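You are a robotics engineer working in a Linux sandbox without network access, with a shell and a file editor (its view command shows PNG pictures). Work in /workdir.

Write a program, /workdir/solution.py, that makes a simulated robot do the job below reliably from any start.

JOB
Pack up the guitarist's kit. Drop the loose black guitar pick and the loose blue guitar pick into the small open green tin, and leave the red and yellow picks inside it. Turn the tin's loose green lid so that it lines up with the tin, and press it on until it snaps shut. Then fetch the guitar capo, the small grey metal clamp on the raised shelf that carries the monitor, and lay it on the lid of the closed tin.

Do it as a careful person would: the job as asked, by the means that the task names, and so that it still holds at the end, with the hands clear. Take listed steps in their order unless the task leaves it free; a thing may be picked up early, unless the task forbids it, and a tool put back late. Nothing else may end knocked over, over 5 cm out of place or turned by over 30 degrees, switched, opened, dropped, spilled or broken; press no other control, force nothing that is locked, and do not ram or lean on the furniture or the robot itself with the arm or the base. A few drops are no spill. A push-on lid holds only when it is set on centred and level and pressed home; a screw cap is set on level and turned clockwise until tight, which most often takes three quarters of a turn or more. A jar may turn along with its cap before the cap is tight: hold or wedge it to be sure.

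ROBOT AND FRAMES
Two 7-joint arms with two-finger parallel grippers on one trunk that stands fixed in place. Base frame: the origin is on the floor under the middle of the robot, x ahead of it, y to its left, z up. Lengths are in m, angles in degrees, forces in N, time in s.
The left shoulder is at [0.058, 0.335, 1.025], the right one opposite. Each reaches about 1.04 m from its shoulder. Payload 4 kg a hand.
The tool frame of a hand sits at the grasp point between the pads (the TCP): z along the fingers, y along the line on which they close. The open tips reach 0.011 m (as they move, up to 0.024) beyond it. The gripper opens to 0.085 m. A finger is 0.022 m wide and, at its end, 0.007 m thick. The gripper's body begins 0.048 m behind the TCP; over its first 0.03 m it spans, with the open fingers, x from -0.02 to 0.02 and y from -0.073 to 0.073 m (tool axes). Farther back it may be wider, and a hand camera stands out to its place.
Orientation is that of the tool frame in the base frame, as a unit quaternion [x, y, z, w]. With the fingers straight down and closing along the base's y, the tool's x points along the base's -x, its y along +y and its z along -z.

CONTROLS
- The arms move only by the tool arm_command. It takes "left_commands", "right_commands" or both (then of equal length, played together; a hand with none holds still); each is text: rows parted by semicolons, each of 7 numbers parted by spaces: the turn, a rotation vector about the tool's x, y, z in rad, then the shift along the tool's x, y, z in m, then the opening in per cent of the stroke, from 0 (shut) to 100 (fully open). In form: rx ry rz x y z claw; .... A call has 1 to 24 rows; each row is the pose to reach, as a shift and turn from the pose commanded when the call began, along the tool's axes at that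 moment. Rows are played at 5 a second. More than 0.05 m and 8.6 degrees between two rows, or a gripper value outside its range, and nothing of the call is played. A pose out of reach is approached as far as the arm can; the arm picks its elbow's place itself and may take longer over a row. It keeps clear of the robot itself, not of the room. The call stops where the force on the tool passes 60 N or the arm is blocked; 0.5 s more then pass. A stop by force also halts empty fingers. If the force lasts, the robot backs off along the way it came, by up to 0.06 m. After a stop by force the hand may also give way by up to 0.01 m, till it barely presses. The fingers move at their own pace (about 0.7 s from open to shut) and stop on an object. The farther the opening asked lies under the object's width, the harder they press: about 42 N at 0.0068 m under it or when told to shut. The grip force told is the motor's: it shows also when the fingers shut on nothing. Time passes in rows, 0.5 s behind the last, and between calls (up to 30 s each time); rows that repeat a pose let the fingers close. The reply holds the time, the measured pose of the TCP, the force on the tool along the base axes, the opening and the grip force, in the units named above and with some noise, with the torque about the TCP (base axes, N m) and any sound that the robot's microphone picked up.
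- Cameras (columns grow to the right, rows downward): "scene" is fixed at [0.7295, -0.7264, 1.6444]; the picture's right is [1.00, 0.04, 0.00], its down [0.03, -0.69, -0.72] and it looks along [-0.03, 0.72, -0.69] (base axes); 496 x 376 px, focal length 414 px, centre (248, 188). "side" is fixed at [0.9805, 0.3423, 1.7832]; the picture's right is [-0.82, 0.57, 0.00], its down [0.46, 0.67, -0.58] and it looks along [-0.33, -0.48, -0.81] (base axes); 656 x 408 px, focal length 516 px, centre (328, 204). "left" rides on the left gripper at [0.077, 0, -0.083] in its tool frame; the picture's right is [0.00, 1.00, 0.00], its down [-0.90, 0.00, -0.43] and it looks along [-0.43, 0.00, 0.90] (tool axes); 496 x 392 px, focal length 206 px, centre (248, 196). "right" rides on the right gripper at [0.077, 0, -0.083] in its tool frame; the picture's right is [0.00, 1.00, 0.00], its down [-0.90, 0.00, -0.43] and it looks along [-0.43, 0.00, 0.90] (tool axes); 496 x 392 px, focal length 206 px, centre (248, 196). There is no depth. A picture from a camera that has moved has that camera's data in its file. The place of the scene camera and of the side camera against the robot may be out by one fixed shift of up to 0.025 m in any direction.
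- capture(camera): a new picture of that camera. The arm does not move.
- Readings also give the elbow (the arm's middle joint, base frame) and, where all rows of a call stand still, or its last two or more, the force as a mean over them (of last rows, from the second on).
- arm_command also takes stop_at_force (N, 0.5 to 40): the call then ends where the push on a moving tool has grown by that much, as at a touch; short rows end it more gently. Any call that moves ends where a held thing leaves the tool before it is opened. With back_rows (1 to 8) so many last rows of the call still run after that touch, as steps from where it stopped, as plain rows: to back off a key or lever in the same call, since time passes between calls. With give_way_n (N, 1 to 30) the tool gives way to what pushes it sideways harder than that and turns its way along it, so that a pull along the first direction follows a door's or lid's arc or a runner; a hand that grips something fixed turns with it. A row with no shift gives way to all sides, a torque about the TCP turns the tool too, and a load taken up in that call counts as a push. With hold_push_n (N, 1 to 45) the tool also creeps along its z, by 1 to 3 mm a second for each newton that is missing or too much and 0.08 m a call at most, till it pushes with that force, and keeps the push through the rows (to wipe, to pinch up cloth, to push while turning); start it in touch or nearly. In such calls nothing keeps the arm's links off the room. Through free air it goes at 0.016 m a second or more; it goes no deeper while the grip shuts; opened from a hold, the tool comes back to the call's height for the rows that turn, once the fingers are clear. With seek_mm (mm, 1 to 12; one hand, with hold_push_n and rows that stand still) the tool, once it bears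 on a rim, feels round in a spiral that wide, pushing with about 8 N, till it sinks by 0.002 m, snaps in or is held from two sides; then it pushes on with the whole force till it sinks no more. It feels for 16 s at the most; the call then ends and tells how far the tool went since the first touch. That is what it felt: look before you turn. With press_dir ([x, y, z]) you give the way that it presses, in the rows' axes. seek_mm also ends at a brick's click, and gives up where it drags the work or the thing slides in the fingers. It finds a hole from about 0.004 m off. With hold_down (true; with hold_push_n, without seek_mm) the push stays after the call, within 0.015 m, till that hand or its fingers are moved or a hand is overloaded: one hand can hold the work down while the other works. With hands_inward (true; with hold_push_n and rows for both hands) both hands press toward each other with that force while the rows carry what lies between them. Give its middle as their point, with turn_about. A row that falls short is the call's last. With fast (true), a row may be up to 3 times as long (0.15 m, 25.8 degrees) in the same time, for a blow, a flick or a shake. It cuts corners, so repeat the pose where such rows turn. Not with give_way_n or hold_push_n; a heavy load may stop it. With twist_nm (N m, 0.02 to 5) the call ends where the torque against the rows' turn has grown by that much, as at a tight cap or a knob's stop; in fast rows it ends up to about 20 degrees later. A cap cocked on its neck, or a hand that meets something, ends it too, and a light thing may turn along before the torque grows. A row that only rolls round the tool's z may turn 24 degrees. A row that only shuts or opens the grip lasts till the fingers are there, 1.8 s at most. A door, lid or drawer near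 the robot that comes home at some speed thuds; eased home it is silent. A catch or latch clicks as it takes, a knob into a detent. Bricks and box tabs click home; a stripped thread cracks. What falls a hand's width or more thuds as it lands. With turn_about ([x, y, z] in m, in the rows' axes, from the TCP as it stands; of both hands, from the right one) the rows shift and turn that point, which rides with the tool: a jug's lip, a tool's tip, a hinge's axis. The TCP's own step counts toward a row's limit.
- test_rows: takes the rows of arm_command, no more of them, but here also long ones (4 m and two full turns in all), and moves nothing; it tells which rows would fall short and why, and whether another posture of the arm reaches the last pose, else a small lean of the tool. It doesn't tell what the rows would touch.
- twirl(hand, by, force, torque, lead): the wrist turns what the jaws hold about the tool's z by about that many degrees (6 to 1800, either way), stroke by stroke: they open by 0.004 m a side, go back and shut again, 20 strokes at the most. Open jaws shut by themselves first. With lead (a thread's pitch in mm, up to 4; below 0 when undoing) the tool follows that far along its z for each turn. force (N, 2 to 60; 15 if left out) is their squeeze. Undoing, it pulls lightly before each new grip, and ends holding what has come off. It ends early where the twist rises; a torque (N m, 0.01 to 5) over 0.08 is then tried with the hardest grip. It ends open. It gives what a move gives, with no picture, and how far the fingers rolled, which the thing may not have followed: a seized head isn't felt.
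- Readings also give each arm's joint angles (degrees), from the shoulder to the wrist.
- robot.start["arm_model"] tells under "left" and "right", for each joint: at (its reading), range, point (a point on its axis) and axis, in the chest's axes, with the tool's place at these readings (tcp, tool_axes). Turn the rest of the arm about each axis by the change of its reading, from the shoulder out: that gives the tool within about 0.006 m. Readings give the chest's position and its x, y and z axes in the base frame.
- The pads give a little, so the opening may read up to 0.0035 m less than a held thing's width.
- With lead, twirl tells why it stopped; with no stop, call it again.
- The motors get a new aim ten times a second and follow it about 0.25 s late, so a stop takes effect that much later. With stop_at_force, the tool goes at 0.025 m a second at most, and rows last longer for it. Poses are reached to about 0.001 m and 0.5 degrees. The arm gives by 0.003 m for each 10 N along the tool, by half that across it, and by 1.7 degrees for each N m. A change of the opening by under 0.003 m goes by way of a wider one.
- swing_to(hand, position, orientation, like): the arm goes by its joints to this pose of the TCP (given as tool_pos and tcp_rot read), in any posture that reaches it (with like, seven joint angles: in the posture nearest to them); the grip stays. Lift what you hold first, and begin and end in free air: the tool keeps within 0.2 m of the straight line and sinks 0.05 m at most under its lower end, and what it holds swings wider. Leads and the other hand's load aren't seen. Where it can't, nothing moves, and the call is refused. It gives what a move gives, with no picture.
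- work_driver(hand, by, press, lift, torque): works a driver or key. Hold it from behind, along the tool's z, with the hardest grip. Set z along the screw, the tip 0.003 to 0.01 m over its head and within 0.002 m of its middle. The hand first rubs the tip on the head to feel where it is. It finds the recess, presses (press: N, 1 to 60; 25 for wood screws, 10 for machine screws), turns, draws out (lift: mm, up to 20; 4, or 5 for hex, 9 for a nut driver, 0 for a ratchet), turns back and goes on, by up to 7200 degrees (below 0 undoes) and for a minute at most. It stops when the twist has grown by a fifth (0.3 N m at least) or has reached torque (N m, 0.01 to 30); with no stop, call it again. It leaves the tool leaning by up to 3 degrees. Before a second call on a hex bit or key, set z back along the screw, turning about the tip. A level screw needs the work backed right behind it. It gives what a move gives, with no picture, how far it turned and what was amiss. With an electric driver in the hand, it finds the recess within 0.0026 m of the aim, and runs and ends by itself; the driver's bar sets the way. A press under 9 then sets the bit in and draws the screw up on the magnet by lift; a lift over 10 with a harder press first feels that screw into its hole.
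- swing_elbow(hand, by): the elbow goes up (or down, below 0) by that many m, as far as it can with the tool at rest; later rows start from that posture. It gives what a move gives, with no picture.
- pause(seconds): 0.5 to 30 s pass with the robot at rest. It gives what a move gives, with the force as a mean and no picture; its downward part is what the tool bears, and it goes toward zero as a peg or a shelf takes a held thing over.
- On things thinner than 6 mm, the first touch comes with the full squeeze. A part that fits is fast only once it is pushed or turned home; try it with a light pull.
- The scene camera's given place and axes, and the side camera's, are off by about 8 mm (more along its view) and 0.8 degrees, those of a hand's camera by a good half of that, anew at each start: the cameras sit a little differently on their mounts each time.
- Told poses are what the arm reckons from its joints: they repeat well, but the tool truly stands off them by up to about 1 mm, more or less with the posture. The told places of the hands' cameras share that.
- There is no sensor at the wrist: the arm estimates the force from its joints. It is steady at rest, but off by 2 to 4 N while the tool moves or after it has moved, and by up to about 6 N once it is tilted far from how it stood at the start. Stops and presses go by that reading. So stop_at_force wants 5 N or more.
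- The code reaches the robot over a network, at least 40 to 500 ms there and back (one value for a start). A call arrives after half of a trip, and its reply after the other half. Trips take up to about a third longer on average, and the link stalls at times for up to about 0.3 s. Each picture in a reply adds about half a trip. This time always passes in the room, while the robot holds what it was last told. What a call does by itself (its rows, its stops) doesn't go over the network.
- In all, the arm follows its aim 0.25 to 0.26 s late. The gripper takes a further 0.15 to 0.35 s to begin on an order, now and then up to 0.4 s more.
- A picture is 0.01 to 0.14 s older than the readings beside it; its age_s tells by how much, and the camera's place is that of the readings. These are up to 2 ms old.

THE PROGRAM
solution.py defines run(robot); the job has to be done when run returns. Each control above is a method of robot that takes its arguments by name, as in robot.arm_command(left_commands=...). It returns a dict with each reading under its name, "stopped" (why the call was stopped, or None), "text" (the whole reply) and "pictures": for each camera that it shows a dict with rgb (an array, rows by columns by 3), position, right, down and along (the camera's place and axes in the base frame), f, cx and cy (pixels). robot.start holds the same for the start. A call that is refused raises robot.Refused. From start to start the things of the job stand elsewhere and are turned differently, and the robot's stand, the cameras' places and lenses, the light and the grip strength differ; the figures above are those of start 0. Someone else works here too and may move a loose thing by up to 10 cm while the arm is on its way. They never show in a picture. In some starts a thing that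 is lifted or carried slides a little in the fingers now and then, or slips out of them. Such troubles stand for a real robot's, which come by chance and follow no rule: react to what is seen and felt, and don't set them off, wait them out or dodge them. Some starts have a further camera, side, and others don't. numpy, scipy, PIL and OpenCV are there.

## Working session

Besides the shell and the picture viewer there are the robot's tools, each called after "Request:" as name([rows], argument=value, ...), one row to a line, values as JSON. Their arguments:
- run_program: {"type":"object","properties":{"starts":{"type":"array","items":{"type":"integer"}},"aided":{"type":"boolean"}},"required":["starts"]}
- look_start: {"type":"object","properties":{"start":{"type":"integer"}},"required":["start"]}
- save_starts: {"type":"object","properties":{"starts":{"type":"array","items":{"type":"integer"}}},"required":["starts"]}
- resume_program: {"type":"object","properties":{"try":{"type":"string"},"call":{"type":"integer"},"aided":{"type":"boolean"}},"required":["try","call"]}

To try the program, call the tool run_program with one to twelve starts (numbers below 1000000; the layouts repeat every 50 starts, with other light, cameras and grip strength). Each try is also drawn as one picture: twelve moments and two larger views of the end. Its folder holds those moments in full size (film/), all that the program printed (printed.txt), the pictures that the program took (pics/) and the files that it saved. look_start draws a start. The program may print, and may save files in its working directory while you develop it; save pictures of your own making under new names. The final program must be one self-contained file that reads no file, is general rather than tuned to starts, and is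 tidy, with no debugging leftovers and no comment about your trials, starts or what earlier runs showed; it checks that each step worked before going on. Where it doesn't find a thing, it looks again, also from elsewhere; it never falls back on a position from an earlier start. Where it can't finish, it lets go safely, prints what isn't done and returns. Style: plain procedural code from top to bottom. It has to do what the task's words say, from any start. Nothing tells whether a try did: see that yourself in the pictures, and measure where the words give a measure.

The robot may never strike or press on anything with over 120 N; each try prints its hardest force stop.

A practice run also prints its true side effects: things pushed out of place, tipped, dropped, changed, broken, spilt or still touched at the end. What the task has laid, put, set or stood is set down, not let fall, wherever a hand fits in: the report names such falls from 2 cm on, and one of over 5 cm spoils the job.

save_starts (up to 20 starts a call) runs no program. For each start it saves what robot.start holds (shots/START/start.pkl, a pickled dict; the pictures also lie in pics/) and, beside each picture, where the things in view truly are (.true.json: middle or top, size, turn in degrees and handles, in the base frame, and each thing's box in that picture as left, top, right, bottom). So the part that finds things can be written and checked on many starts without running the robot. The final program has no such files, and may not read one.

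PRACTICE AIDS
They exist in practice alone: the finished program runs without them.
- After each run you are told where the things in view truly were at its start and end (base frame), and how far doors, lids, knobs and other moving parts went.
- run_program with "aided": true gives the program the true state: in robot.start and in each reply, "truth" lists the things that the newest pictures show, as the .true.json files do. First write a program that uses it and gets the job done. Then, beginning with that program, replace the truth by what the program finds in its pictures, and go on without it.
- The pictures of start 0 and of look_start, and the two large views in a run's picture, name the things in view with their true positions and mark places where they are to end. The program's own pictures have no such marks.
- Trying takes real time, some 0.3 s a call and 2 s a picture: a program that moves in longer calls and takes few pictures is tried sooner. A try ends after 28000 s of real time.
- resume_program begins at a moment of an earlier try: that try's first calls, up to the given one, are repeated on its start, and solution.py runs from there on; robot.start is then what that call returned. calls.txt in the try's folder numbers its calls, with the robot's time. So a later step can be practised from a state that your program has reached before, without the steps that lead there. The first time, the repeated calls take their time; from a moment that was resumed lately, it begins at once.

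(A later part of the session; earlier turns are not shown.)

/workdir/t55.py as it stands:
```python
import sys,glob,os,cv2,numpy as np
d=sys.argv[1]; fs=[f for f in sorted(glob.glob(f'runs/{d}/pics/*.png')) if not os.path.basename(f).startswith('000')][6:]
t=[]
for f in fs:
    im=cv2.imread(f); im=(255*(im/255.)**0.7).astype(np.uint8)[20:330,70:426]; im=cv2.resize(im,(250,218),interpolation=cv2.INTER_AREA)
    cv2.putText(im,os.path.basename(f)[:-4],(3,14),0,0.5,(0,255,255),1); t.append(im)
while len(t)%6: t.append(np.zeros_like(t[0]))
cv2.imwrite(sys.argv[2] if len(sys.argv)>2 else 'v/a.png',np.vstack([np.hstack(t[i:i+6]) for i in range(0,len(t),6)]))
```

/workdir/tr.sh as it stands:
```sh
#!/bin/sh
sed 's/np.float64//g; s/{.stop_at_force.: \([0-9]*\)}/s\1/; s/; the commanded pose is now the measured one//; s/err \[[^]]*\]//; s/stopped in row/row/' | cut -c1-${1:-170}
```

Request:
run_program(starts=[619,620,622,623,624,626,627,628,629,631,632,634])

```text
start 619: the program ran to its end; ended at 200 s after 113 calls; force stops 0; side effects: none; picture: runs/091_start619/film.png
truly, at the start (base frame, m): guitar pick middle [0.543, -0.126, 0.821], turned 87.0 degrees; pick tin middle [0.574, 0.046, 0.83], turned 4.0 degrees; guitar pick middle [0.685, 0.013, 0.821], turned -73.0 degrees; guitar capo middle [0.988, -0.358, 0.987], turned -93.0 degrees; tin lid middle [0.63, 0.15, 0.824], turned -90.0 degrees; guitar pick middle [0.575, 0.065, 0.825], turned 94.0 degrees; guitar pick middle [0.577, 0.029, 0.825], turned 94.0 degrees
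truly, at the end (base frame, m): guitar pick middle [0.578, 0.042, 0.826], turned 37.0 degrees; pick tin middle [0.579, 0.042, 0.83], turned 4.0 degrees; guitar pick middle [0.578, 0.041, 0.827], turned -29.0 degrees; guitar capo middle [0.578, 0.045, 0.853], turned -69.0 degrees; tin lid middle [0.579, 0.042, 0.839], turned -177.0 degrees; gel wrist rest middle [0.596, -0.659, 0.828]; second ctrl key middle [0.71, -0.425, 0.827], slid to -0.0 (shut 0.0, open 0.002); second fn key middle [0.71, -0.403, 0.827], slid to -0.0 (shut 0.0, open 0.002); keypad zero key middle [0.71, -0.521, 0.827], slid to -0.0 (shut 0.0, open 0.002); menu key middle [0.71, -0.382, 0.827], slid to -0.0 (shut 0.0, open 0.002); second alt key middle [0.71, -0.359, 0.827], slid to -0.0 (shut 0.0, open 0.002); second shift key middle [0.728, -0.414, 0.827], slid to -0.0 (shut 0.0, open 0.002); keypad enter key middle [0.719, -0.567, 0.827], slid to -0.0 (shut 0.0, open 0.002); slash key middle [0.728, -0.38, 0.827], slid to -0.0 (shut 0.0, open 0.002); dot key middle [0.728, -0.361, 0.827], slid to -0.0 (shut 0.0, open 0.002); comma key middle [0.728, -0.343, 0.827], slid to -0.0 (shut 0.0, open 0.002)
truly, parts that move: back arrow key slides from 0 (shut) to 2 (open) mm: -0 at the start, -0 to -0 on the way, -0 at the end; second ctrl key slides from 0 (shut) to 2 (open) mm: -0 at the start, -0 to -0 on the way, -0 at the end; down arrow key slides from 0 (shut) to 2 (open) mm: -0 at the start, -0 to -0 on the way, -0 at the end; forward arrow key slides from 0 (shut) to 2 (open) mm: -0 at the start, -0 to -0 on the way, -0 at the end; second fn key slides from 0 (shut) to 2 (open) mm: -0 at the start, -0 to -0 on the way, -0 at the end; menu key slides from 0 (shut) to 2 (open) mm: -0 at the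 start, -0 to -0 on the way, -0 at the end; keypad zero key slides from 0 (shut) to 2 (open) mm: -0 at the start, -0 to -0 on the way, -0 at the end; second alt key slides from 0 (shut) to 2 (open) mm: -0 at the start, -0 to -0 on the way, -0 at the end
Done.

start 620: the program ran to its end; ended at 178 s after 97 calls; force stops 0; side effects: none; picture: runs/091_start620/film.png
truly, at the start (base frame, m): guitar pick middle [0.693, -0.114, 0.821], turned -68.0 degrees; pick tin middle [0.749, 0.109, 0.83], turned 19.0 degrees; guitar pick middle [0.701, 0.288, 0.821], turned 111.0 degrees; guitar capo middle [0.988, -0.358, 0.987], turned -93.0 degrees; tin lid middle [0.63, 0.15, 0.824], turned -90.0 degrees; pop filter middle [0.378, -0.915, 1.02], turned to -0.0 degrees (shut 0.0, open -60.0); gel wrist rest middle [0.596, -0.66, 0.828]
truly, at the end (base frame, m): guitar pick middle [0.759, 0.109, 0.826], turned -18.0 degrees; pick tin middle [0.759, 0.11, 0.83], turned 20.0 degrees; guitar pick middle [0.759, 0.109, 0.827], turned 162.0 degrees; guitar capo middle [0.763, 0.111, 0.852], turned -69.0 degrees; tin lid middle [0.759, 0.11, 0.838], turned -160.0 degrees; gel wrist rest middle [0.596, -0.66, 0.828]; down arrow key middle [0.71, -0.471, 0.827], slid to -0.0 (shut 0.0, open 0.002); forward arrow key middle [0.71, -0.49, 0.827], slid to -0.0 (shut 0.0, open 0.002); second ctrl key middle [0.71, -0.426, 0.827], slid to -0.0 (shut 0.0, open 0.002); keypad zero key middle [0.71, -0.522, 0.827], slid to -0.0 (shut 0.0, open 0.002); menu key middle [0.71, -0.382, 0.827], slid to -0.0 (shut 0.0, open 0.002); keypad dot key middle [0.71, -0.549, 0.827], slid to -0.0 (shut 0.0, open 0.002); second alt key middle [0.71, -0.359, 0.827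], slid to -0.0 (shut 0.0, open 0.002); keypad enter key middle [0.719, -0.567, 0.827], slid to -0.0 (shut 0.0, open 0.002); slash key middle [0.728, -0.38, 0.827], slid to -0.0 (shut 0.0, open 0.002); dot key middle [0.728, -0.361, 0.827], slid to -0.0 (shut 0.0, open 0.002)
truly, parts that move: pop filter turns from 0 (shut) to -60 (open) degrees: -0 at the start, -0 to -0 on the way, -0 at the end; second ctrl key slides from 0 (shut) to 2 (open) mm: -0 at the start, -0 to -0 on the way, -0 at the end; keypad zero key slides from 0 (shut) to 2 (open) mm: -0 at the start, -0 to -0 on the way, -0 at the end; second fn key slides from 0 (shut) to 2 (open) mm: -0 at the start, -0 to -0 on the way, -0 at the end; menu key slides from 0 (shut) to 2 (open) mm: -0 at the start, -0 to -0 on the way, -0 at the end; second alt key slides from 0 (shut) to 2 (open) mm: -0 at the start, -0 to -0 on the way, -0 at the end; second shift key slides from 0 (shut) to 2 (open) mm: -0 at the start, -0 to -0 on the way, -0 at the end; keypad enter key slides from 0 (shut) to 2 (open) mm: -0 at the start, -0 to -0 on the way, -0 at the end
Done.

start 622: the program ran to its end; ended at 206 s after 109 calls; force stops 0; side effects: none; picture: runs/091_start622/film.png
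truly, at the start (base frame, m): guitar pick middle [0.532, 0.124, 0.821], turned 70.0 degrees; pick tin middle [0.671, -0.014, 0.83], turned -31.0 degrees; guitar pick middle [0.592, 0.11, 0.821], turned -160.0 degrees; guitar capo middle [0.988, -0.308, 0.987], turned -93.0 degrees; tin lid middle [0.63, 0.2, 0.824], turned -90.0 degrees
truly, at the end (base frame, m): guitar pick middle [0.68, -0.015, 0.825], turned 26.0 degrees; pick tin middle [0.68, -0.016, 0.83], turned -33.0 degrees; guitar pick middle [0.683, -0.015, 0.826], turned -155.0 degrees; guitar capo middle [0.684, -0.013, 0.852], turned -69.0 degrees; tin lid middle [0.68, -0.016, 0.838], turned -33.0 degrees; gel wrist rest middle [0.596, -0.61, 0.828]; pop filter middle [0.378, -0.865, 1.02], turned to -0.0 degrees (shut 0.0, open -60.0); keypad zero key middle [0.71, -0.472, 0.827], slid to -0.0 (shut 0.0, open 0.002); back arrow key middle [0.71, -0.403, 0.827], slid to -0.0 (shut 0.0, open 0.002); second ctrl key middle [0.71, -0.376, 0.827], slid to -0.0 (shut 0.0, open 0.002); keypad enter key middle [0.719, -0.517, 0.827], slid to -0.0 (shut 0.0, open 0.002); second fn key middle [0.71, -0.353, 0.827], slid to -0.0 (shut 0.0, open 0.002); menu key middle [0.71, -0.332, 0.827], slid to -0.0 (shut 0.0, open 0.002); second shift key middle [0.728, -0.364, 0.827], slid to -0.0 (shut 0.0, open 0.002); second alt key middle [0.71, -0.309, 0.827], slid to -0.0 (shut 0.0, open 0.002); instant print middle [0.825, 0.472, 0.981], turned -86.0 degrees
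truly, parts that move: keypad zero key slides from 0 (shut) to 2 (open) mm: -0 at the start, -0 to -0 on the way, -0 at the end; back arrow key slides from 0 (shut) to 2 (open) mm: -0 at the start, -0 to -0 on the way, -0 at the end; second ctrl key slides from 0 (shut) to 2 (open) mm: -0 at the start, -0 to -0 on the way, -0 at the end; pop filter turns from 0 (shut) to -60 (open) degrees: -0 at the start, -0 to -0 on the way, -0 at the end; second fn key slides from 0 (shut) to 2 (open) mm: -0 at the start, -0 to -0 on the way, -0 at the end; keypad enter key slides from 0 (shut) to 2 (open) mm: -0 at the start, -0 to -0 on the way, -0 at the end; menu key slides from 0 (shut) to 2 (open) mm: -0 at the start, -0 to -0 on the way, -0 at the end; second shift key slides from 0 (shut) to 2 (open) mm: -0 at the start, -0 to -0 on the way, -0 at the end
Done.

start 623: the program ran to its end; ended at 315 s after 163 calls; force stops 0; side effects: none; picture: runs/091_start623/film.png
truly, at the start (base frame, m): guitar pick middle [0.679, -0.071, 0.821], turned -94.0 degrees; pick tin middle [0.782, 0.187, 0.83], turned 34.0 degrees; guitar pick middle [0.761, -0.056, 0.821], turned -88.0 degrees; guitar capo middle [0.988, -0.308, 0.987], turned -93.0 degrees; tin lid middle [0.63, 0.2, 0.824], turned -90.0 degrees
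truly, at the end (base frame, m): guitar pick middle [0.801, 0.181, 0.826], turned -143.0 degrees; pick tin middle [0.8, 0.18, 0.83], turned 35.0 degrees; guitar pick middle [0.798, 0.179, 0.827], turned -11.0 degrees; guitar capo middle [0.801, 0.183, 0.853], turned -59.0 degrees; tin lid middle [0.8, 0.18, 0.839], turned -145.0 degrees; gel wrist rest middle [0.596, -0.61, 0.828]; pop filter middle [0.378, -0.865, 1.02], turned to -0.0 degrees (shut 0.0, open -60.0); keypad zero key middle [0.71, -0.472, 0.827], slid to -0.0 (shut 0.0, open 0.002); forward arrow key middle [0.71, -0.44, 0.827], slid to -0.0 (shut 0.0, open 0.002); down arrow key middle [0.71, -0.421, 0.827], slid to -0.0 (shut 0.0, open 0.002); keypad dot key middle [0.71, -0.499, 0.827], slid to -0.0 (shut 0.0, open 0.002); back arrow key middle [0.71, -0.403, 0.827], slid to -0.0 (shut 0.0, open 0.002); second ctrl key middle [0.71, -0.376, 0.827], slid to -0.0 (shut 0.0, open 0.002); keypad enter key middle [0.719, -0.517, 0.827], slid to -0.0 (shut 0.0, open 0.002); second fn key middle [0.71, -0.353, 0.827], slid to -0.0 (shut 0.0, open 0.002); keypad one key middle [0.728, -0.462, 0.827], slid to -0.0 (shut 0.0, open 0.002)
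truly, parts that move: forward arrow key slides from 0 (shut) to 2 (open) mm: -0 at the start, -0 to -0 on the way, -0 at the end; keypad zero key slides from 0 (shut) to 2 (open) mm: -0 at the start, -0 to -0 on the way, -0 at the end; down arrow key slides from 0 (shut) to 2 (open) mm: -0 at the start, -0 to -0 on the way, -0 at the end; back arrow key slides from 0 (shut) to 2 (open) mm: -0 at the start, -0 to -0 on the way, -0 at the end; keypad dot key slides from 0 (shut) to 2 (open) mm: -0 at the start, -0 to -0 on the way, -0 at the end; second ctrl key slides from 0 (shut) to 2 (open) mm: -0 at the start, -0 to -0 on the way, -0 at the end; pop filter turns from 0 (shut) to -60 (open) degrees: -0 at the start, -0 to -0 on the way, -0 at the end; second fn key slides from 0 (shut) to 2 (open) mm: -0 at the start, -0 to -0 on the way, -0 at the end
Done.

start 624: the program ran to its end; ended at 233 s after 116 calls; force stops 0; side effects: none; picture: runs/091_start624/film.png
truly, at the start (base frame, m): guitar pick middle [0.836, -0.016, 0.821], turned -77.0 degrees; pick tin middle [0.697, -0.025, 0.83], turned 172.0 degrees; guitar pick middle [0.788, 0.178, 0.821], turned -103.0 degrees; guitar capo middle [0.988, -0.358, 0.987], turned -93.0 degrees; tin lid middle [0.63, 0.15, 0.824], turned -90.0 degrees
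truly, at the end (base frame, m): guitar pick middle [0.695, -0.022, 0.825], turned -88.0 degrees; pick tin middle [0.702, -0.021, 0.83], turned 173.0 degrees; guitar pick middle [0.697, -0.023, 0.827], turned -106.0 degrees; guitar capo middle [0.706, -0.019, 0.852], turned -79.0 degrees; tin lid middle [0.702, -0.021, 0.838], turned -7.0 degrees; gel wrist rest middle [0.596, -0.66, 0.828]; second ctrl key middle [0.71, -0.426, 0.827], slid to -0.0 (shut 0.0, open 0.002); keypad zero key middle [0.71, -0.522, 0.827], slid to -0.0 (shut 0.0, open 0.002); menu key middle [0.71, -0.382, 0.827], slid to -0.0 (shut 0.0, open 0.002); second alt key middle [0.71, -0.359, 0.827], slid to -0.0 (shut 0.0, open 0.002); second shift key middle [0.728, -0.414, 0.827], slid to -0.0 (shut 0.0, open 0.002); keypad enter key middle [0.719, -0.567, 0.827], slid to -0.0 (shut 0.0, open 0.002); dot key middle [0.728, -0.361, 0.827], slid to -0.0 (shut 0.0, open 0.002); instant print middle [0.825, 0.422, 0.981], turned -86.0 degrees; comma key middle [0.728, -0.343, 0.827], slid to -0.0 (shut 0.0, open 0.002); enter key middle [0.746, -0.419, 0.827], slid to -0.0 (shut 0.0, open 0.002)
truly, parts that move: back arrow key slides from 0 (shut) to 2 (open) mm: -0 at the start, -0 to -0 on the way, -0 at the end; second ctrl key slides from 0 (shut) to 2 (open) mm: -0 at the start, -0 to -0 on the way, -0 at the end; down arrow key slides from 0 (shut) to 2 (open) mm: -0 at the start, -0 to -0 on the way, -0 at the end; forward arrow key slides from 0 (shut) to 2 (open) mm: -0 at the start, -0 to -0 on the way, -0 at the end; second fn key slides from 0 (shut) to 2 (open) mm: -0 at the start, -0 to -0 on the way, -0 at the end; menu key slides from 0 (shut) to 2 (open) mm: -0 at the start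, -0 to -0 on the way, -0 at the end; keypad zero key slides from 0 (shut) to 2 (open) mm: -0 at the start, -0 to -0 on the way, -0 at the end; second alt key slides from 0 (shut) to 2 (open) mm: -0 at the start, -0 to -0 on the way, -0 at the end
Done.

start 626: the program ran to its end; ended at 185 s after 96 calls; force stops 0; side effects: none; picture: runs/091_start626/film.png
truly, at the start (base frame, m): guitar pick middle [0.509, -0.077, 0.821], turned -157.0 degrees; pick tin middle [0.695, 0.016, 0.83], turned -72.0 degrees; guitar pick middle [0.874, 0.021, 0.821], turned 147.0 degrees; guitar capo middle [0.988, -0.358, 0.987], turned -93.0 degrees; tin lid middle [0.63, 0.15, 0.824], turned -90.0 degrees
truly, at the end (base frame, m): guitar pick middle [0.702, 0.015, 0.825], turned -152.0 degrees; pick tin middle [0.701, 0.014, 0.83], turned -73.0 degrees; guitar pick middle [0.7, 0.015, 0.826], turned 153.0 degrees; guitar capo middle [0.702, 0.018, 0.853], turned -50.0 degrees; tin lid middle [0.701, 0.014, 0.839], turned -73.0 degrees; gel wrist rest middle [0.596, -0.659, 0.828]; back arrow key middle [0.71, -0.453, 0.827], slid to -0.0 (shut 0.0, open 0.002); down arrow key middle [0.71, -0.471, 0.827], slid to -0.0 (shut 0.0, open 0.002); forward arrow key middle [0.71, -0.489, 0.827], slid to -0.0 (shut 0.0, open 0.002); second ctrl key middle [0.71, -0.425, 0.827], slid to -0.0 (shut 0.0, open 0.002); second fn key middle [0.71, -0.403, 0.827], slid to -0.0 (shut 0.0, open 0.002); keypad zero key middle [0.71, -0.521, 0.827], slid to -0.0 (shut 0.0, open 0.002); menu key middle [0.71, -0.382, 0.827], slid to -0.0 (shut 0.0, open 0.002); keypad dot key middle [0.71, -0.549, 0.827], slid to -0.0 (shut 0.0, open 0.002); second alt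 key middle [0.71, -0.359, 0.827], slid to -0.0 (shut 0.0, open 0.002); up arrow key middle [0.728, -0.471, 0.827], slid to -0.0 (shut 0.0, open 0.002)
truly, parts that move: back arrow key slides from 0 (shut) to 2 (open) mm: -0 at the start, -0 to -0 on the way, -0 at the end; down arrow key slides from 0 (shut) to 2 (open) mm: -0 at the start, -0 to -0 on the way, -0 at the end; second ctrl key slides from 0 (shut) to 2 (open) mm: -0 at the start, -0 to -0 on the way, -0 at the end; forward arrow key slides from 0 (shut) to 2 (open) mm: -0 at the start, -0 to -0 on the way, -0 at the end; second fn key slides from 0 (shut) to 2 (open) mm: -0 at the start, -0 to -0 on the way, -0 at the end; menu key slides from 0 (shut) to 2 (open) mm: -0 at the start, -0 to -0 on the way, -0 at the end; keypad zero key slides from 0 (shut) to 2 (open) mm: -0 at the start, -0 to -0 on the way, -0 at the end; second alt key slides from 0 (shut) to 2 (open) mm: -0 at the start, -0 to -0 on the way, -0 at the end
Done.

start 627: the program ran to its end; ended at 296 s after 155 calls; force stops 0; side effects: none; picture: runs/091_start627/film.png
truly, at the start (base frame, m): guitar pick middle [0.808, -0.057, 0.821], turned -62.0 degrees; pick tin middle [0.634, 0.3, 0.83], turned -125.0 degrees; guitar pick middle [0.54, 0.082, 0.821], turned 88.0 degrees; guitar capo middle [0.988, -0.308, 0.987], turned -93.0 degrees; tin lid middle [0.63, 0.2, 0.824], turned -90.0 degrees; pop filter middle [0.378, -0.865, 1.02], turned to -0.0 degrees (shut 0.0, open -60.0)
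truly, at the end (base frame, m): guitar pick middle [0.639, 0.297, 0.825], turned -20.0 degrees; pick tin middle [0.641, 0.303, 0.83], turned -126.0 degrees; guitar pick middle [0.642, 0.303, 0.827], turned 48.0 degrees; guitar capo middle [0.642, 0.305, 0.852], turned -40.0 degrees; tin lid middle [0.641, 0.303, 0.838], turned -125.0 degrees; gel wrist rest middle [0.596, -0.61, 0.828]; guitar pick middle [0.626, 0.312, 0.825], turned -35.0 degrees; guitar pick middle [0.655, 0.291, 0.825], turned -36.0 degrees; keypad zero key middle [0.71, -0.472, 0.827], slid to -0.0 (shut 0.0, open 0.002); pop filter middle [0.378, -0.865, 1.02], turned to -0.0 degrees (shut 0.0, open -60.0); keypad enter key middle [0.719, -0.517, 0.827], slid to -0.0 (shut 0.0, open 0.002); second shift key middle [0.728, -0.364, 0.827], slid to -0.0 (shut 0.0, open 0.002); instant print middle [0.825, 0.472, 0.981], turned -86.0 degrees
truly, parts that move: pop filter turns from 0 (shut) to -60 (open) degrees: -0 at the start, -0 to -0 on the way, -0 at the end; keypad zero key slides from 0 (shut) to 2 (open) mm: -0 at the start, -0 to -0 on the way, -0 at the end; keypad dot key slides from 0 (shut) to 2 (open) mm: -0 at the start, -0 to -0 on the way, -0 at the end; second ctrl key slides from 0 (shut) to 2 (open) mm: -0 at the start, -0 to -0 on the way, -0 at the end; keypad enter key slides from 0 (shut) to 2 (open) mm: -0 at the start, -0 to -0 on the way, -0 at the end; second shift key slides from 0 (shut) to 2 (open) mm: -0 at the start, -0 to -0 on the way, -0 at the end; input load knob turns from 0 (shut) to 270 (open) degrees: 190 at the start, 190 to 190 on the way, 190 at the end; bass knob turns from 0 (shut) to 270 (open) degrees: 135 at the start, 135 to 135 on the way, 135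 at the end
Done.

start 628: the program ran to its end; ended at 202 s after 113 calls; force stops 0; side effects: none; picture: runs/091_start628/film.png
truly, at the start (base frame, m): guitar pick middle [0.539, 0.006, 0.821], turned -2.0 degrees; pick tin middle [0.687, -0.022, 0.83], turned -73.0 degrees; guitar pick middle [0.575, -0.093, 0.821], turned -16.0 degrees; guitar capo middle [0.988, -0.308, 0.987], turned -93.0 degrees; tin lid middle [0.63, 0.2, 0.824], turned -90.0 degrees
truly, at the end (base frame, m): guitar pick middle [0.691, -0.017, 0.825], turned 100.0 degrees; pick tin middle [0.692, -0.02, 0.83], turned -72.0 degrees; guitar pick middle [0.691, -0.019, 0.827], turned -153.0 degrees; guitar capo middle [0.69, -0.017, 0.853], turned -50.0 degrees; tin lid middle [0.692, -0.02, 0.839], turned -72.0 degrees; gel wrist rest middle [0.596, -0.61, 0.828]; pop filter middle [0.378, -0.865, 1.02], turned to -0.0 degrees (shut 0.0, open -60.0); keypad zero key middle [0.71, -0.472, 0.827], slid to -0.0 (shut 0.0, open 0.002); back arrow key middle [0.71, -0.403, 0.827], slid to -0.0 (shut 0.0, open 0.002); second ctrl key middle [0.71, -0.376, 0.827], slid to -0.0 (shut 0.0, open 0.002); second fn key middle [0.71, -0.353, 0.827], slid to -0.0 (shut 0.0, open 0.002); menu key middle [0.71, -0.332, 0.827], slid to -0.0 (shut 0.0, open 0.002); second shift key middle [0.728, -0.364, 0.827], slid to -0.0 (shut 0.0, open 0.002); second alt key middle [0.71, -0.309, 0.827], slid to -0.0 (shut 0.0, open 0.002); instant print middle [0.825, 0.472, 0.981], turned -86.0 degrees; slash key middle [0.728, -0.33, 0.827], slid to -0.0 (shut 0.0, open 0.002)
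truly, parts that move: forward arrow key slides from 0 (shut) to 2 (open) mm: -0 at the start, -0 to -0 on the way, -0 at the end; keypad zero key slides from 0 (shut) to 2 (open) mm: -0 at the start, -0 to -0 on the way, -0 at the end; down arrow key slides from 0 (shut) to 2 (open) mm: -0 at the start, -0 to -0 on the way, -0 at the end; back arrow key slides from 0 (shut) to 2 (open) mm: -0 at the start, -0 to -0 on the way, -0 at the end; keypad dot key slides from 0 (shut) to 2 (open) mm: -0 at the start, -0 to -0 on the way, -0 at the end; second ctrl key slides from 0 (shut) to 2 (open) mm: -0 at the start, -0 to -0 on the way, -0 at the end; pop filter turns from 0 (shut) to -60 (open) degrees: -0 at the start, -0 to -0 on the way, -0 at the end; second fn key slides from 0 (shut) to 2 (open) mm: -0 at the start, -0 to -0 on the way, -0 at the end
Done.

start 629: the program ran to its end; ended at 214 s after 95 calls; force stops 0; side effects: none; picture: runs/091_start629/film.png
truly, at the start (base frame, m): guitar pick middle [0.516, 0.038, 0.821], turned -156.0 degrees; pick tin middle [0.602, 0.082, 0.83], turned 87.0 degrees; guitar pick middle [0.831, 0.098, 0.821], turned 140.0 degrees; guitar capo middle [0.988, -0.308, 0.987], turned -93.0 degrees; tin lid middle [0.63, 0.2, 0.824], turned -90.0 degrees; guitar pick middle [0.583, 0.085, 0.825], turned 177.0 degrees; guitar pick middle [0.619, 0.083, 0.825], turned 177.0 degrees
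truly, at the end (base frame, m): guitar pick middle [0.605, 0.082, 0.825], turned -144.0 degrees; pick tin middle [0.605, 0.082, 0.83], turned 88.0 degrees; guitar pick middle [0.605, 0.084, 0.826], turned 156.0 degrees; guitar capo middle [0.606, 0.085, 0.853], turned -39.0 degrees; tin lid middle [0.606, 0.082, 0.839], turned -92.0 degrees; gel wrist rest middle [0.596, -0.609, 0.828]; pop filter middle [0.378, -0.865, 1.02], turned to -0.0 degrees (shut 0.0, open -60.0); keypad zero key middle [0.71, -0.471, 0.827], slid to -0.0 (shut 0.0, open 0.002); forward arrow key middle [0.71, -0.439, 0.827], slid to -0.0 (shut 0.0, open 0.002); down arrow key middle [0.71, -0.421, 0.827], slid to -0.0 (shut 0.0, open 0.002); back arrow key middle [0.71, -0.403, 0.827], slid to -0.0 (shut 0.0, open 0.002); second ctrl key middle [0.71, -0.375, 0.827], slid to -0.0 (shut 0.0, open 0.002); keypad enter key middle [0.719, -0.517, 0.827], slid to -0.0 (shut 0.0, open 0.002); second fn key middle [0.71, -0.353, 0.827], slid to -0.0 (shut 0.0, open 0.002); keypad one key middle [0.728, -0.462, 0.827], slid to -0.0 (shut 0.0, open 0.002); up arrow key middle [0.728, -0.421, 0.827], slid to -0.0 (shut 0.0, open 0.002)
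truly, parts that move: forward arrow key slides from 0 (shut) to 2 (open) mm: -0 at the start, -0 to -0 on the way, -0 at the end; down arrow key slides from 0 (shut) to 2 (open) mm: -0 at the start, -0 to -0 on the way, -0 at the end; keypad zero key slides from 0 (shut) to 2 (open) mm: -0 at the start, -0 to -0 on the way, -0 at the end; back arrow key slides from 0 (shut) to 2 (open) mm: -0 at the start, -0 to -0 on the way, -0 at the end; keypad dot key slides from 0 (shut) to 2 (open) mm: -0 at the start, -0 to -0 on the way, -0 at the end; second ctrl key slides from 0 (shut) to 2 (open) mm: -0 at the start, -0 to -0 on the way, -0 at the end; second fn key slides from 0 (shut) to 2 (open) mm: -0 at the start, -0 to -0 on the way, -0 at the end; pop filter turns from 0 (shut) to -60 (open) degrees: -0 at the start, -0 to -0 on the way, -0 at the end
Done.

start 631: the program ran to its end; ended at 199 s after 108 calls; force stops 0; side effects: none; picture: runs/091_start631/film.png
truly, at the start (base frame, m): guitar pick middle [0.722, -0.02, 0.821], turned -71.0 degrees; pick tin middle [0.539, -0.011, 0.83], turned -179.0 degrees; guitar pick middle [0.728, 0.134, 0.821], turned 114.0 degrees; guitar capo middle [0.988, -0.258, 0.987], turned -93.0 degrees; tin lid middle [0.63, 0.25, 0.824], turned -90.0 degrees; guitar pick middle [0.537, -0.03, 0.825], turned -89.0 degrees; guitar pick middle [0.537, 0.006, 0.825], turned -89.0 degrees; space key middle [0.71, -0.193, 0.827], slid to -0.0 (shut 0.0, open 0.002); alt key middle [0.71, -0.127, 0.827], slid to -0.0 (shut 0.0, open 0.002); fn key middle [0.71, -0.104, 0.827], slid to -0.0 (shut 0.0, open 0.002); second alt key middle [0.71, -0.259, 0.827], slid to -0.0 (shut 0.0, open 0.002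); ctrl key middle [0.71, -0.078, 0.827], slid to -0.0 (shut 0.0, open 0.002); letter v key middle [0.728, -0.17, 0.827], slid to -0.0 (shut 0.0, open 0.002); letter b key middle [0.728, -0.188, 0.827], slid to -0.0 (shut 0.0, open 0.002); letter c key middle [0.728, -0.152, 0.827], slid to -0.0 (shut 0.0, open 0.002); letter n key middle [0.728, -0.207, 0.827], slid to -0.0 (shut 0.0, open 0.002)
truly, at the end (base frame, m): guitar pick middle [0.549, -0.013, 0.825], turned -35.0 degrees; pick tin middle [0.55, -0.013, 0.83], turned -179.0 degrees; guitar pick middle [0.549, -0.014, 0.826], turned 144.0 degrees; guitar capo middle [0.549, -0.01, 0.853], turned -69.0 degrees; tin lid middle [0.55, -0.013, 0.839], turned -179.0 degrees; gel wrist rest middle [0.596, -0.56, 0.828]; pop filter middle [0.378, -0.815, 1.02], turned to -0.0 degrees (shut 0.0, open -60.0); instant print middle [0.825, 0.522, 0.981], turned -86.0 degrees; menu key middle [0.71, -0.282, 0.827], slid to -0.0 (shut 0.0, open 0.002)
truly, parts that move: space key slides from 0 (shut) to 2 (open) mm: -0 at the start, -0 to -0 on the way, -0 at the end; alt key slides from 0 (shut) to 2 (open) mm: -0 at the start, -0 to -0 on the way, -0 at the end; fn key slides from 0 (shut) to 2 (open) mm: -0 at the start, -0 to -0 on the way, -0 at the end; second alt key slides from 0 (shut) to 2 (open) mm: -0 at the start, -0 to -0 on the way, -0 at the end; ctrl key slides from 0 (shut) to 2 (open) mm: -0 at the start, -0 to -0 on the way, -0 at the end; letter v key slides from 0 (shut) to 2 (open) mm: -0 at the start, -0 to -0 on the way, -0 at the end; letter b key slides from 0 (shut) to 2 (open) mm: -0 at the start, -0 to -0 on the way, -0 at the end; letter c key slides from 0 (shut) to 2 (open)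 mm: -0 at the start, -0 to -0 on the way, -0 at the end
Done.

start 632: the program ran to its end; ended at 206 s after 94 calls; force stops 0; side effects: none; picture: runs/091_start632/film.png
truly, at the start (base frame, m): guitar pick middle [0.792, 0.025, 0.821], turned -164.0 degrees; pick tin middle [0.784, 0.123, 0.83], turned 22.0 degrees; guitar pick middle [0.55, 0.373, 0.821], turned -163.0 degrees; guitar capo middle [0.988, -0.258, 0.987], turned -93.0 degrees; tin lid middle [0.63, 0.25, 0.824], turned -90.0 degrees
truly, at the end (base frame, m): guitar pick middle [0.791, 0.124, 0.826], turned -148.0 degrees; pick tin middle [0.792, 0.122, 0.83], turned 22.0 degrees; guitar pick middle [0.792, 0.122, 0.827], turned 164.0 degrees; guitar capo middle [0.796, 0.126, 0.853], turned -59.0 degrees; tin lid middle [0.792, 0.122, 0.839], turned -158.0 degrees; gel wrist rest middle [0.596, -0.559, 0.828]; pop filter middle [0.378, -0.815, 1.02], turned to -0.0 degrees (shut 0.0, open -60.0); second ctrl key middle [0.71, -0.325, 0.827], slid to -0.0 (shut 0.0, open 0.002); second fn key middle [0.71, -0.303, 0.827], slid to -0.0 (shut 0.0, open 0.002); instant print middle [0.825, 0.522, 0.981], turned -86.0 degrees; menu key middle [0.71, -0.282, 0.827], slid to -0.0 (shut 0.0, open 0.002)
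truly, parts that move: pop filter turns from 0 (shut) to -60 (open) degrees: -0 at the start, -0 to -0 on the way, -0 at the end; down arrow key slides from 0 (shut) to 2 (open) mm: -0 at the start, -0 to -0 on the way, -0 at the end; back arrow key slides from 0 (shut) to 2 (open) mm: -0 at the start, -0 to -0 on the way, -0 at the end; second ctrl key slides from 0 (shut) to 2 (open) mm: -0 at the start, -0 to -0 on the way, -0 at the end; up arrow key slides from 0 (shut) to 2 (open) mm: -0 at the start, -0 to -0 on the way, -0 at the end; second fn key slides from 0 (shut) to 2 (open) mm: -0 at the start, -0 to -0 on the way, -0 at the end; menu key slides from 0 (shut) to 2 (open) mm: -0 at the start, -0 to -0 on the way, -0 at the end; second shift key slides from 0 (shut) to 2 (open) mm: -0 at the start, -0 to -0 on the way, -0 at the end
Done.

start 634: the program ran to its end; ended at 220 s after 119 calls; force stops 0; side effects: none; picture: runs/091_start634/film.png
truly, at the start (base frame, m): guitar pick middle [0.771, 0.065, 0.821], turned -106.0 degrees; pick tin middle [0.768, 0.001, 0.83], turned -170.0 degrees; guitar pick middle [0.813, 0.296, 0.821], turned 80.0 degrees; guitar capo middle [0.988, -0.308, 0.987], turned -93.0 degrees; tin lid middle [0.63, 0.2, 0.824], turned -90.0 degrees
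truly, at the end (base frame, m): guitar pick middle [0.772, 0.0, 0.826], turned -153.0 degrees; pick tin middle [0.773, -0.001, 0.83], turned -170.0 degrees; guitar pick middle [0.777, -0.004, 0.827], turned 53.0 degrees; guitar capo middle [0.778, 0.005, 0.852], turned -79.0 degrees; tin lid middle [0.773, -0.001, 0.838], turned -170.0 degrees; gel wrist rest middle [0.596, -0.61, 0.828]; pop filter middle [0.378, -0.865, 1.02], turned to -0.0 degrees (shut 0.0, open -60.0); forward arrow key middle [0.71, -0.44, 0.827], slid to -0.0 (shut 0.0, open 0.002); down arrow key middle [0.71, -0.421, 0.827], slid to -0.0 (shut 0.0, open 0.002); back arrow key middle [0.71, -0.403, 0.827], slid to -0.0 (shut 0.0, open 0.002); second ctrl key middle [0.71, -0.376, 0.827], slid to -0.0 (shut 0.0, open 0.002); second fn key middle [0.71, -0.353, 0.827], slid to -0.0 (shut 0.0, open 0.002); up arrow key middle [0.728, -0.421, 0.827], slid to -0.0 (shut 0.0, open 0.002); menu key middle [0.71, -0.332, 0.827], slid to -0.0 (shut 0.0, open 0.002); second shift key middle [0.728, -0.364, 0.827], slid to -0.0 (shut 0.0, open 0.002); second alt key middle [0.71, -0.309, 0.827], slid to -0.0 (shut 0.0, open 0.002)
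truly, parts that move: forward arrow key slides from 0 (shut) to 2 (open) mm: -0 at the start, -0 to -0 on the way, -0 at the end; down arrow key slides from 0 (shut) to 2 (open) mm: -0 at the start, -0 to -0 on the way, -0 at the end; keypad zero key slides from 0 (shut) to 2 (open) mm: -0 at the start, -0 to -0 on the way, -0 at the end; back arrow key slides from 0 (shut) to 2 (open) mm: -0 at the start, -0 to -0 on the way, -0 at the end; keypad dot key slides from 0 (shut) to 2 (open) mm: -0 at the start, -0 to -0 on the way, -0 at the end; second ctrl key slides from 0 (shut) to 2 (open) mm: -0 at the start, -0 to -0 on the way, -0 at the end; second fn key slides from 0 (shut) to 2 (open) mm: -0 at the start, -0 to -0 on the way, -0 at the end; keypad enter key slides from 0 (shut) to 2 (open) mm: -0 at the start, -0 to -0 on the way, -0 at the end
Done.
```

```bash
cd /workdir; ./sm.py '091*'; for f in motion seeing job; do cp $f.py ${f}_091.py; done; grep -l 'WIPE\|ROUTE\|ASTRAY' runs/091*/trace.txt; ./tr.sh 130 < runs/091_start623/trace.txt | awk '/^LID/{n++} n==1' | cut -c1-150 | sed 's/ J .*//' | tail -n +5
```

```text
091_start619 t=193 looks 24 pbla+ c+ pblu+ c- L snap+ S:capo C laid- S:capo C laid- S:capo C laid+ | Done.
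091_start620 t=178 looks 20 pbla+ c+ pblu+ c+ L snap+ S:capo C laid+ | Done.
091_start622 t=206 looks 22 pbla- pbla- pbla+ c+ pblu+ c+ L snap+ S:capo C laid+ | Done.
091_start623 t=315 looks 33 pbla+ c+ pblu+ c+ L S:lid L snap- S:lid L S:lid L S:lid L snap+ S:capo C laid+ | Done.
091_start624 t=228 looks 22 pbla+ c+ pblu- pblu- pblu+ c- L snap+ S:capo C laid+ | Done.
091_start626 t=181 looks 20 pbla+ c+ pblu+ c+ L snap+ S:capo C laid+ | Done.
091_start627 t=291 looks 27 pbla- pbla- pbla- pbla- pbla- pbla- pbla+ c+ pblu+ c+ L snap+ S:capo C laid+ | Done.
091_start628 t=198 looks 24 pbla+ c+ pblu+ c- pblu+ c+ L snap+ S:capo C S:capo C laid+ | Done.
091_start629 t=210 looks 21 pbla+ c+ pblu+ c+ L snap+ S:capo C laid+ | Done.
091_start631 t=192 looks 22 pbla+ c- pbla+ c+ pblu+ c+ L snap+ S:capo C laid+ | Done.
091_start632 t=206 looks 20 pbla+ c+ pblu+ c+ L snap+ S:capo C laid+ | Done.
091_start634 t=217 looks 24 pbla- pbla+ c+ pblu- pblu+ c+ L snap+ S:capo C laid+ | Done.
runs/091_start619/trace.txt
runs/091_start620/trace.txt
runs/091_start622/trace.txt
runs/091_start623/trace.txt
runs/091_start624/trace.txt
runs/091_start626/trace.txt
runs/091_start627/trace.txt
runs/091_start628/trace.txt
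runs/091_start629/trace.txt
runs/091_start631/trace.txt
runs/091_start632/trace.txt
runs/091_start634/trace.txt
   saw tin [  0.7829   0.187    0.84   -55.625 ] 
  l t=121 [0.7817 0.1893 0.89  ] -56 17  F [-1.7, 1.1, 1.1] g 0.0852 0.0   
  l t=124 [0.6285 0.2001 0.89  ] -0 17  F [-0.6, 1.0, 1.2] g 0.0852 0.1   
  l t=125 [0.6285 0.2001 0.8755] -0 17  F [0.1, 1.2, 1.5] g 0.0852 0.1   
LOOK 15 left inspect
   saw lid [0.6312 0.1999 0.828  0.3125] 
  l t=127 [0.6291 0.1997 0.8555] 0 17  F [-0.5, 1.5, 1.6] g 0.078 0.1   s8
  l t=130 [0.6291 0.1997 0.8267] 0 17  F [-1.6, 0.8, 2.8] g 0.078 0.5 TOUCH  s5
HEIGHT left 0.6
  l t=131 [0.6291 0.1997 0.8405] 0 17  F [-1.9, 1.6, 0.3] g 0.078 0.2   s5
  l t=133 [0.6291 0.1997 0.8405] 0 17  F [-1.7, 1.5, 0.3] g 0.066 42.2   
  l t=134 [0.6291 0.1997 0.8745] 0 17  F [-0.4, 0.6, 0.5] g 0.066 42.6   
  l t=137 [0.725  0.2716 0.8745] -56 17  F [-1.3, 1.7, 1.5] g 0.0552 0.1 row 9 (left hand): the held thing left the tool  
  l t=138 [0.7257 0.2718 0.8744] -55 17  F [-1.5, 1.0, 1.2] g 0.0712 0.0   
  l t=139 [0.7257 0.2718 0.89  ] -55 17  F [-0.1, 1.3, 0.5] g 0.0712 0.0   
SEARCH lid
  l t=142 [0.58  0.27  0.955] 0 25  F [-0.1, 1.3, 1.1] g 0.0852 0.0   
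LOOK 16 left lookouts
   saw tin [  0.7839   0.1857   0.84   -55.9375] 
   saw lid [  0.7145   0.2577   0.828  -57.3438] 
```

```bash
cd /workdir; grep -h 'WIPE\|ROUTE\|ASTRAY' runs/091*/trace.txt | sed 's/[-0-9. ]\+/ /g' | sort | uniq -c; grep -A1 'ROUTE' runs/091_start620/trace.txt | cut -c1-150;  ./tr.sh 130 < runs/091_start623/trace.txt | awk '/^LID/{n++} n>=2&&n<=4' | cut -c1-150 | sed 's/ J .*//' | grep -v 'g 0.085' | tail -n +8; python3 t55.py 091_start623 v/a.png
```

```text
      6 ASTRAY
     14 ROUTE [array([ , , ])] True
ROUTE [array([ 0.   ,  0.   , -0.022])] True
  r t=152 [ 0.9612 -0.3559  0.9951] -4 55 err [-0.1 -2.7 -1.4] F [2.8, 1.2, -1.1] g 0.0852 0.0   {'stop_at_force': 5} J [-2, 56, -4, 51, 15, 19, -14]
  l t=163 [0.7127 0.2587 0.8267] -58 17  F [-0.8, 1.7, 1.4] g 0.078 0.5 TOUCH  s5
HEIGHT left 0.4
  l t=164 [0.7127 0.2587 0.8405] -58 17  F [-0.8, 1.3, -0.4] g 0.078 0.0   s5
  l t=166 [0.7127 0.2587 0.8405] -58 17  F [-0.6, 0.7, -0.5] g 0.066 42.5   
  l t=167 [0.7127 0.2587 0.8745] -58 17  F [-0.5, 0.5, 0.4] g 0.066 43.0   
  l t=169 [0.7245 0.271  0.8745] -56 17  F [-0.9, 0.8, 0.2] g 0.066 42.4   
LOOK 19 left bring_lid
  l t=171 [0.774  0.1892 0.8713] -56 17  F [-1.0, 1.9, 0.3] g 0.066 39.7   
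  l t=175 [0.7872 0.1868 0.8571] -56 17  F [-0.4, 1.9, 2.2] g 0.066 39.9 TOUCH  s9
  l t=176 [0.7862 0.1863 0.8533] -56 19  F [-1.1, 1.4, 2.5] g 0.066 40.5 TOUCH  s5
  l t=177 [0.7868 0.1867 0.8647] -55 19  F [-0.1, 0.7, 0.0] g 0.0785 0.1   
  l t=178 [0.7868 0.1867 0.8947] -55 19  F [-1.2, 0.8, -0.1] g 0.0785 0.0   
  l t=180 [0.7868 0.1867 0.8947] -55 19  F [-1.3, 0.7, -0.5] g 0.0 32.8   
  l t=182 [0.7891 0.1838 0.8803] -55 19  F [-1.2, 1.2, 1.9] g 0.0 32.8   s8
  l t=184 [0.7891 0.1838 0.8623] -55 19  F [-0.8, 1.9, 3.7] g 0.0 33.4 TOUCH  s5
  l t=186 [0.7891 0.1838 0.8725] -55 19  F [-5.5, 3.5, 23.7] g 0.0 33.0   {'hold_push_n': 25}
  l t=188 [0.7916 0.1829 0.8713] -55 20  F [-7.3, 3.7, 38.1] g 0.0 33.3   {'hold_push_n': 38}
  l t=190 [0.7937 0.182  0.921 ] -55 20  F [-0.8, -0.1, 0.8] g 0.0 33.2   
ASTRAY
SNAP False
SEARCH lid
  l t=191 [0.79   0.1829 0.89  ] -55 19  F [-0.7, 0.5, 0.5] g 0.0 33.0   
  l t=193 [0.68  0.12  0.955] -15 35  F [-1.4, 0.9, 0.7] g 0.0848 0.0   
LOOK 20 left lookouts
   saw lid [  0.7868   0.1845   0.848  -56.625 ] 
LID ('left', (-56.625), (-55.6875), 17)
  l t=198 [0.7854 0.1865 0.8955] -57 17  F [-0.9, 0.7, 0.6] g 0.0848 0.0   
LOOK 21 left inspect
   saw lid [  0.7869   0.1844   0.848  -55.125 ] 
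  l t=203 [0.7856 0.1862 0.8755] -55 17  F [-0.9, 1.4, 1.1] g 0.0848 0.0   s8
  l t=205 [0.7856 0.1862 0.8605] -55 17  F [-0.1, 1.7, 1.7] g 0.0848 0.1   s5
  l t=207 [0.7856 0.1862 0.8605] -55 17  F [-0.9, 1.6, 2.9] g 0.0548 0.1 row 3 (left hand): the held thing left the tool  
  l t=208 [0.7859 0.1864 0.8649] -55 17  F [-0.6, 2.1, 1.6] g 0.0708 0.1   
  l t=209 [0.7859 0.1864 0.89  ] -55 17  F [-0.6, 1.3, 1.3] g 0.0708 0.1   
SEARCH lid
  l t=212 [0.68  0.25  0.955] -0 30  F [-0.6, 0.8, 1.1] g 0.0848 0.0   
LOOK 22 left lookouts
   saw lid [  0.7834   0.1795   0.848  -53.8125] 
LID ('left', (-53.8125), (-55.6875), 17)
  l t=217 [0.7819 0.1815 0.8955] -54 17  F [-0.7, 0.9, 0.8] g 0.0848 0.0   
LOOK 23 left inspect
   saw lid [  0.7833   0.1805   0.848  -54.375 ] 
  l t=222 [0.7819 0.1823 0.8755] -54 17  F [0.2, -0.1, 1.5] g 0.0848 0.0   s8
  l t=223 [0.7819 0.1823 0.8605] -54 17  F [-0.4, 0.6, 1.6] g 0.0848 0.0   s5
  l t=225 [0.7819 0.1823 0.8605] -54 17  F [-0.7, 0.6, 2.5] g 0.0665 42.5   
  l t=227 [0.7819 0.1823 0.8745] -54 17  F [-0.7, 1.0, -0.9] g 0.0665 42.3   
  l t=229 [0.66   0.22   0.8745] -54 17  F [0.4, 0.7, 0.8] g 0.0665 42.4   
  l t=232 [0.66 0.22 0.82] -54 17  F [-0.5, 0.9, 2.8] g 0.0665 43.0 TOUCH  s5
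  l t=234 [0.6608 0.2193 0.845 ] -54 17  F [-1.1, 0.8, 1.3] g 0.0828 0.1   
  l t=235 [0.6608 0.2193 0.89  ] -54 17  F [-1.5, 1.6, 0.2] g 0.0828 0.0   
SEARCH lid
  l t=238 [0.58  0.27  0.955] 0 25  F [0.4, 0.7, 1.1] g 0.0828 0.2   
LOOK 24 left lookouts
   saw tin [  0.7954   0.1801   0.84   -56.0938] 
   saw lid [  0.6619   0.2183   0.828  -54.0625] 
```

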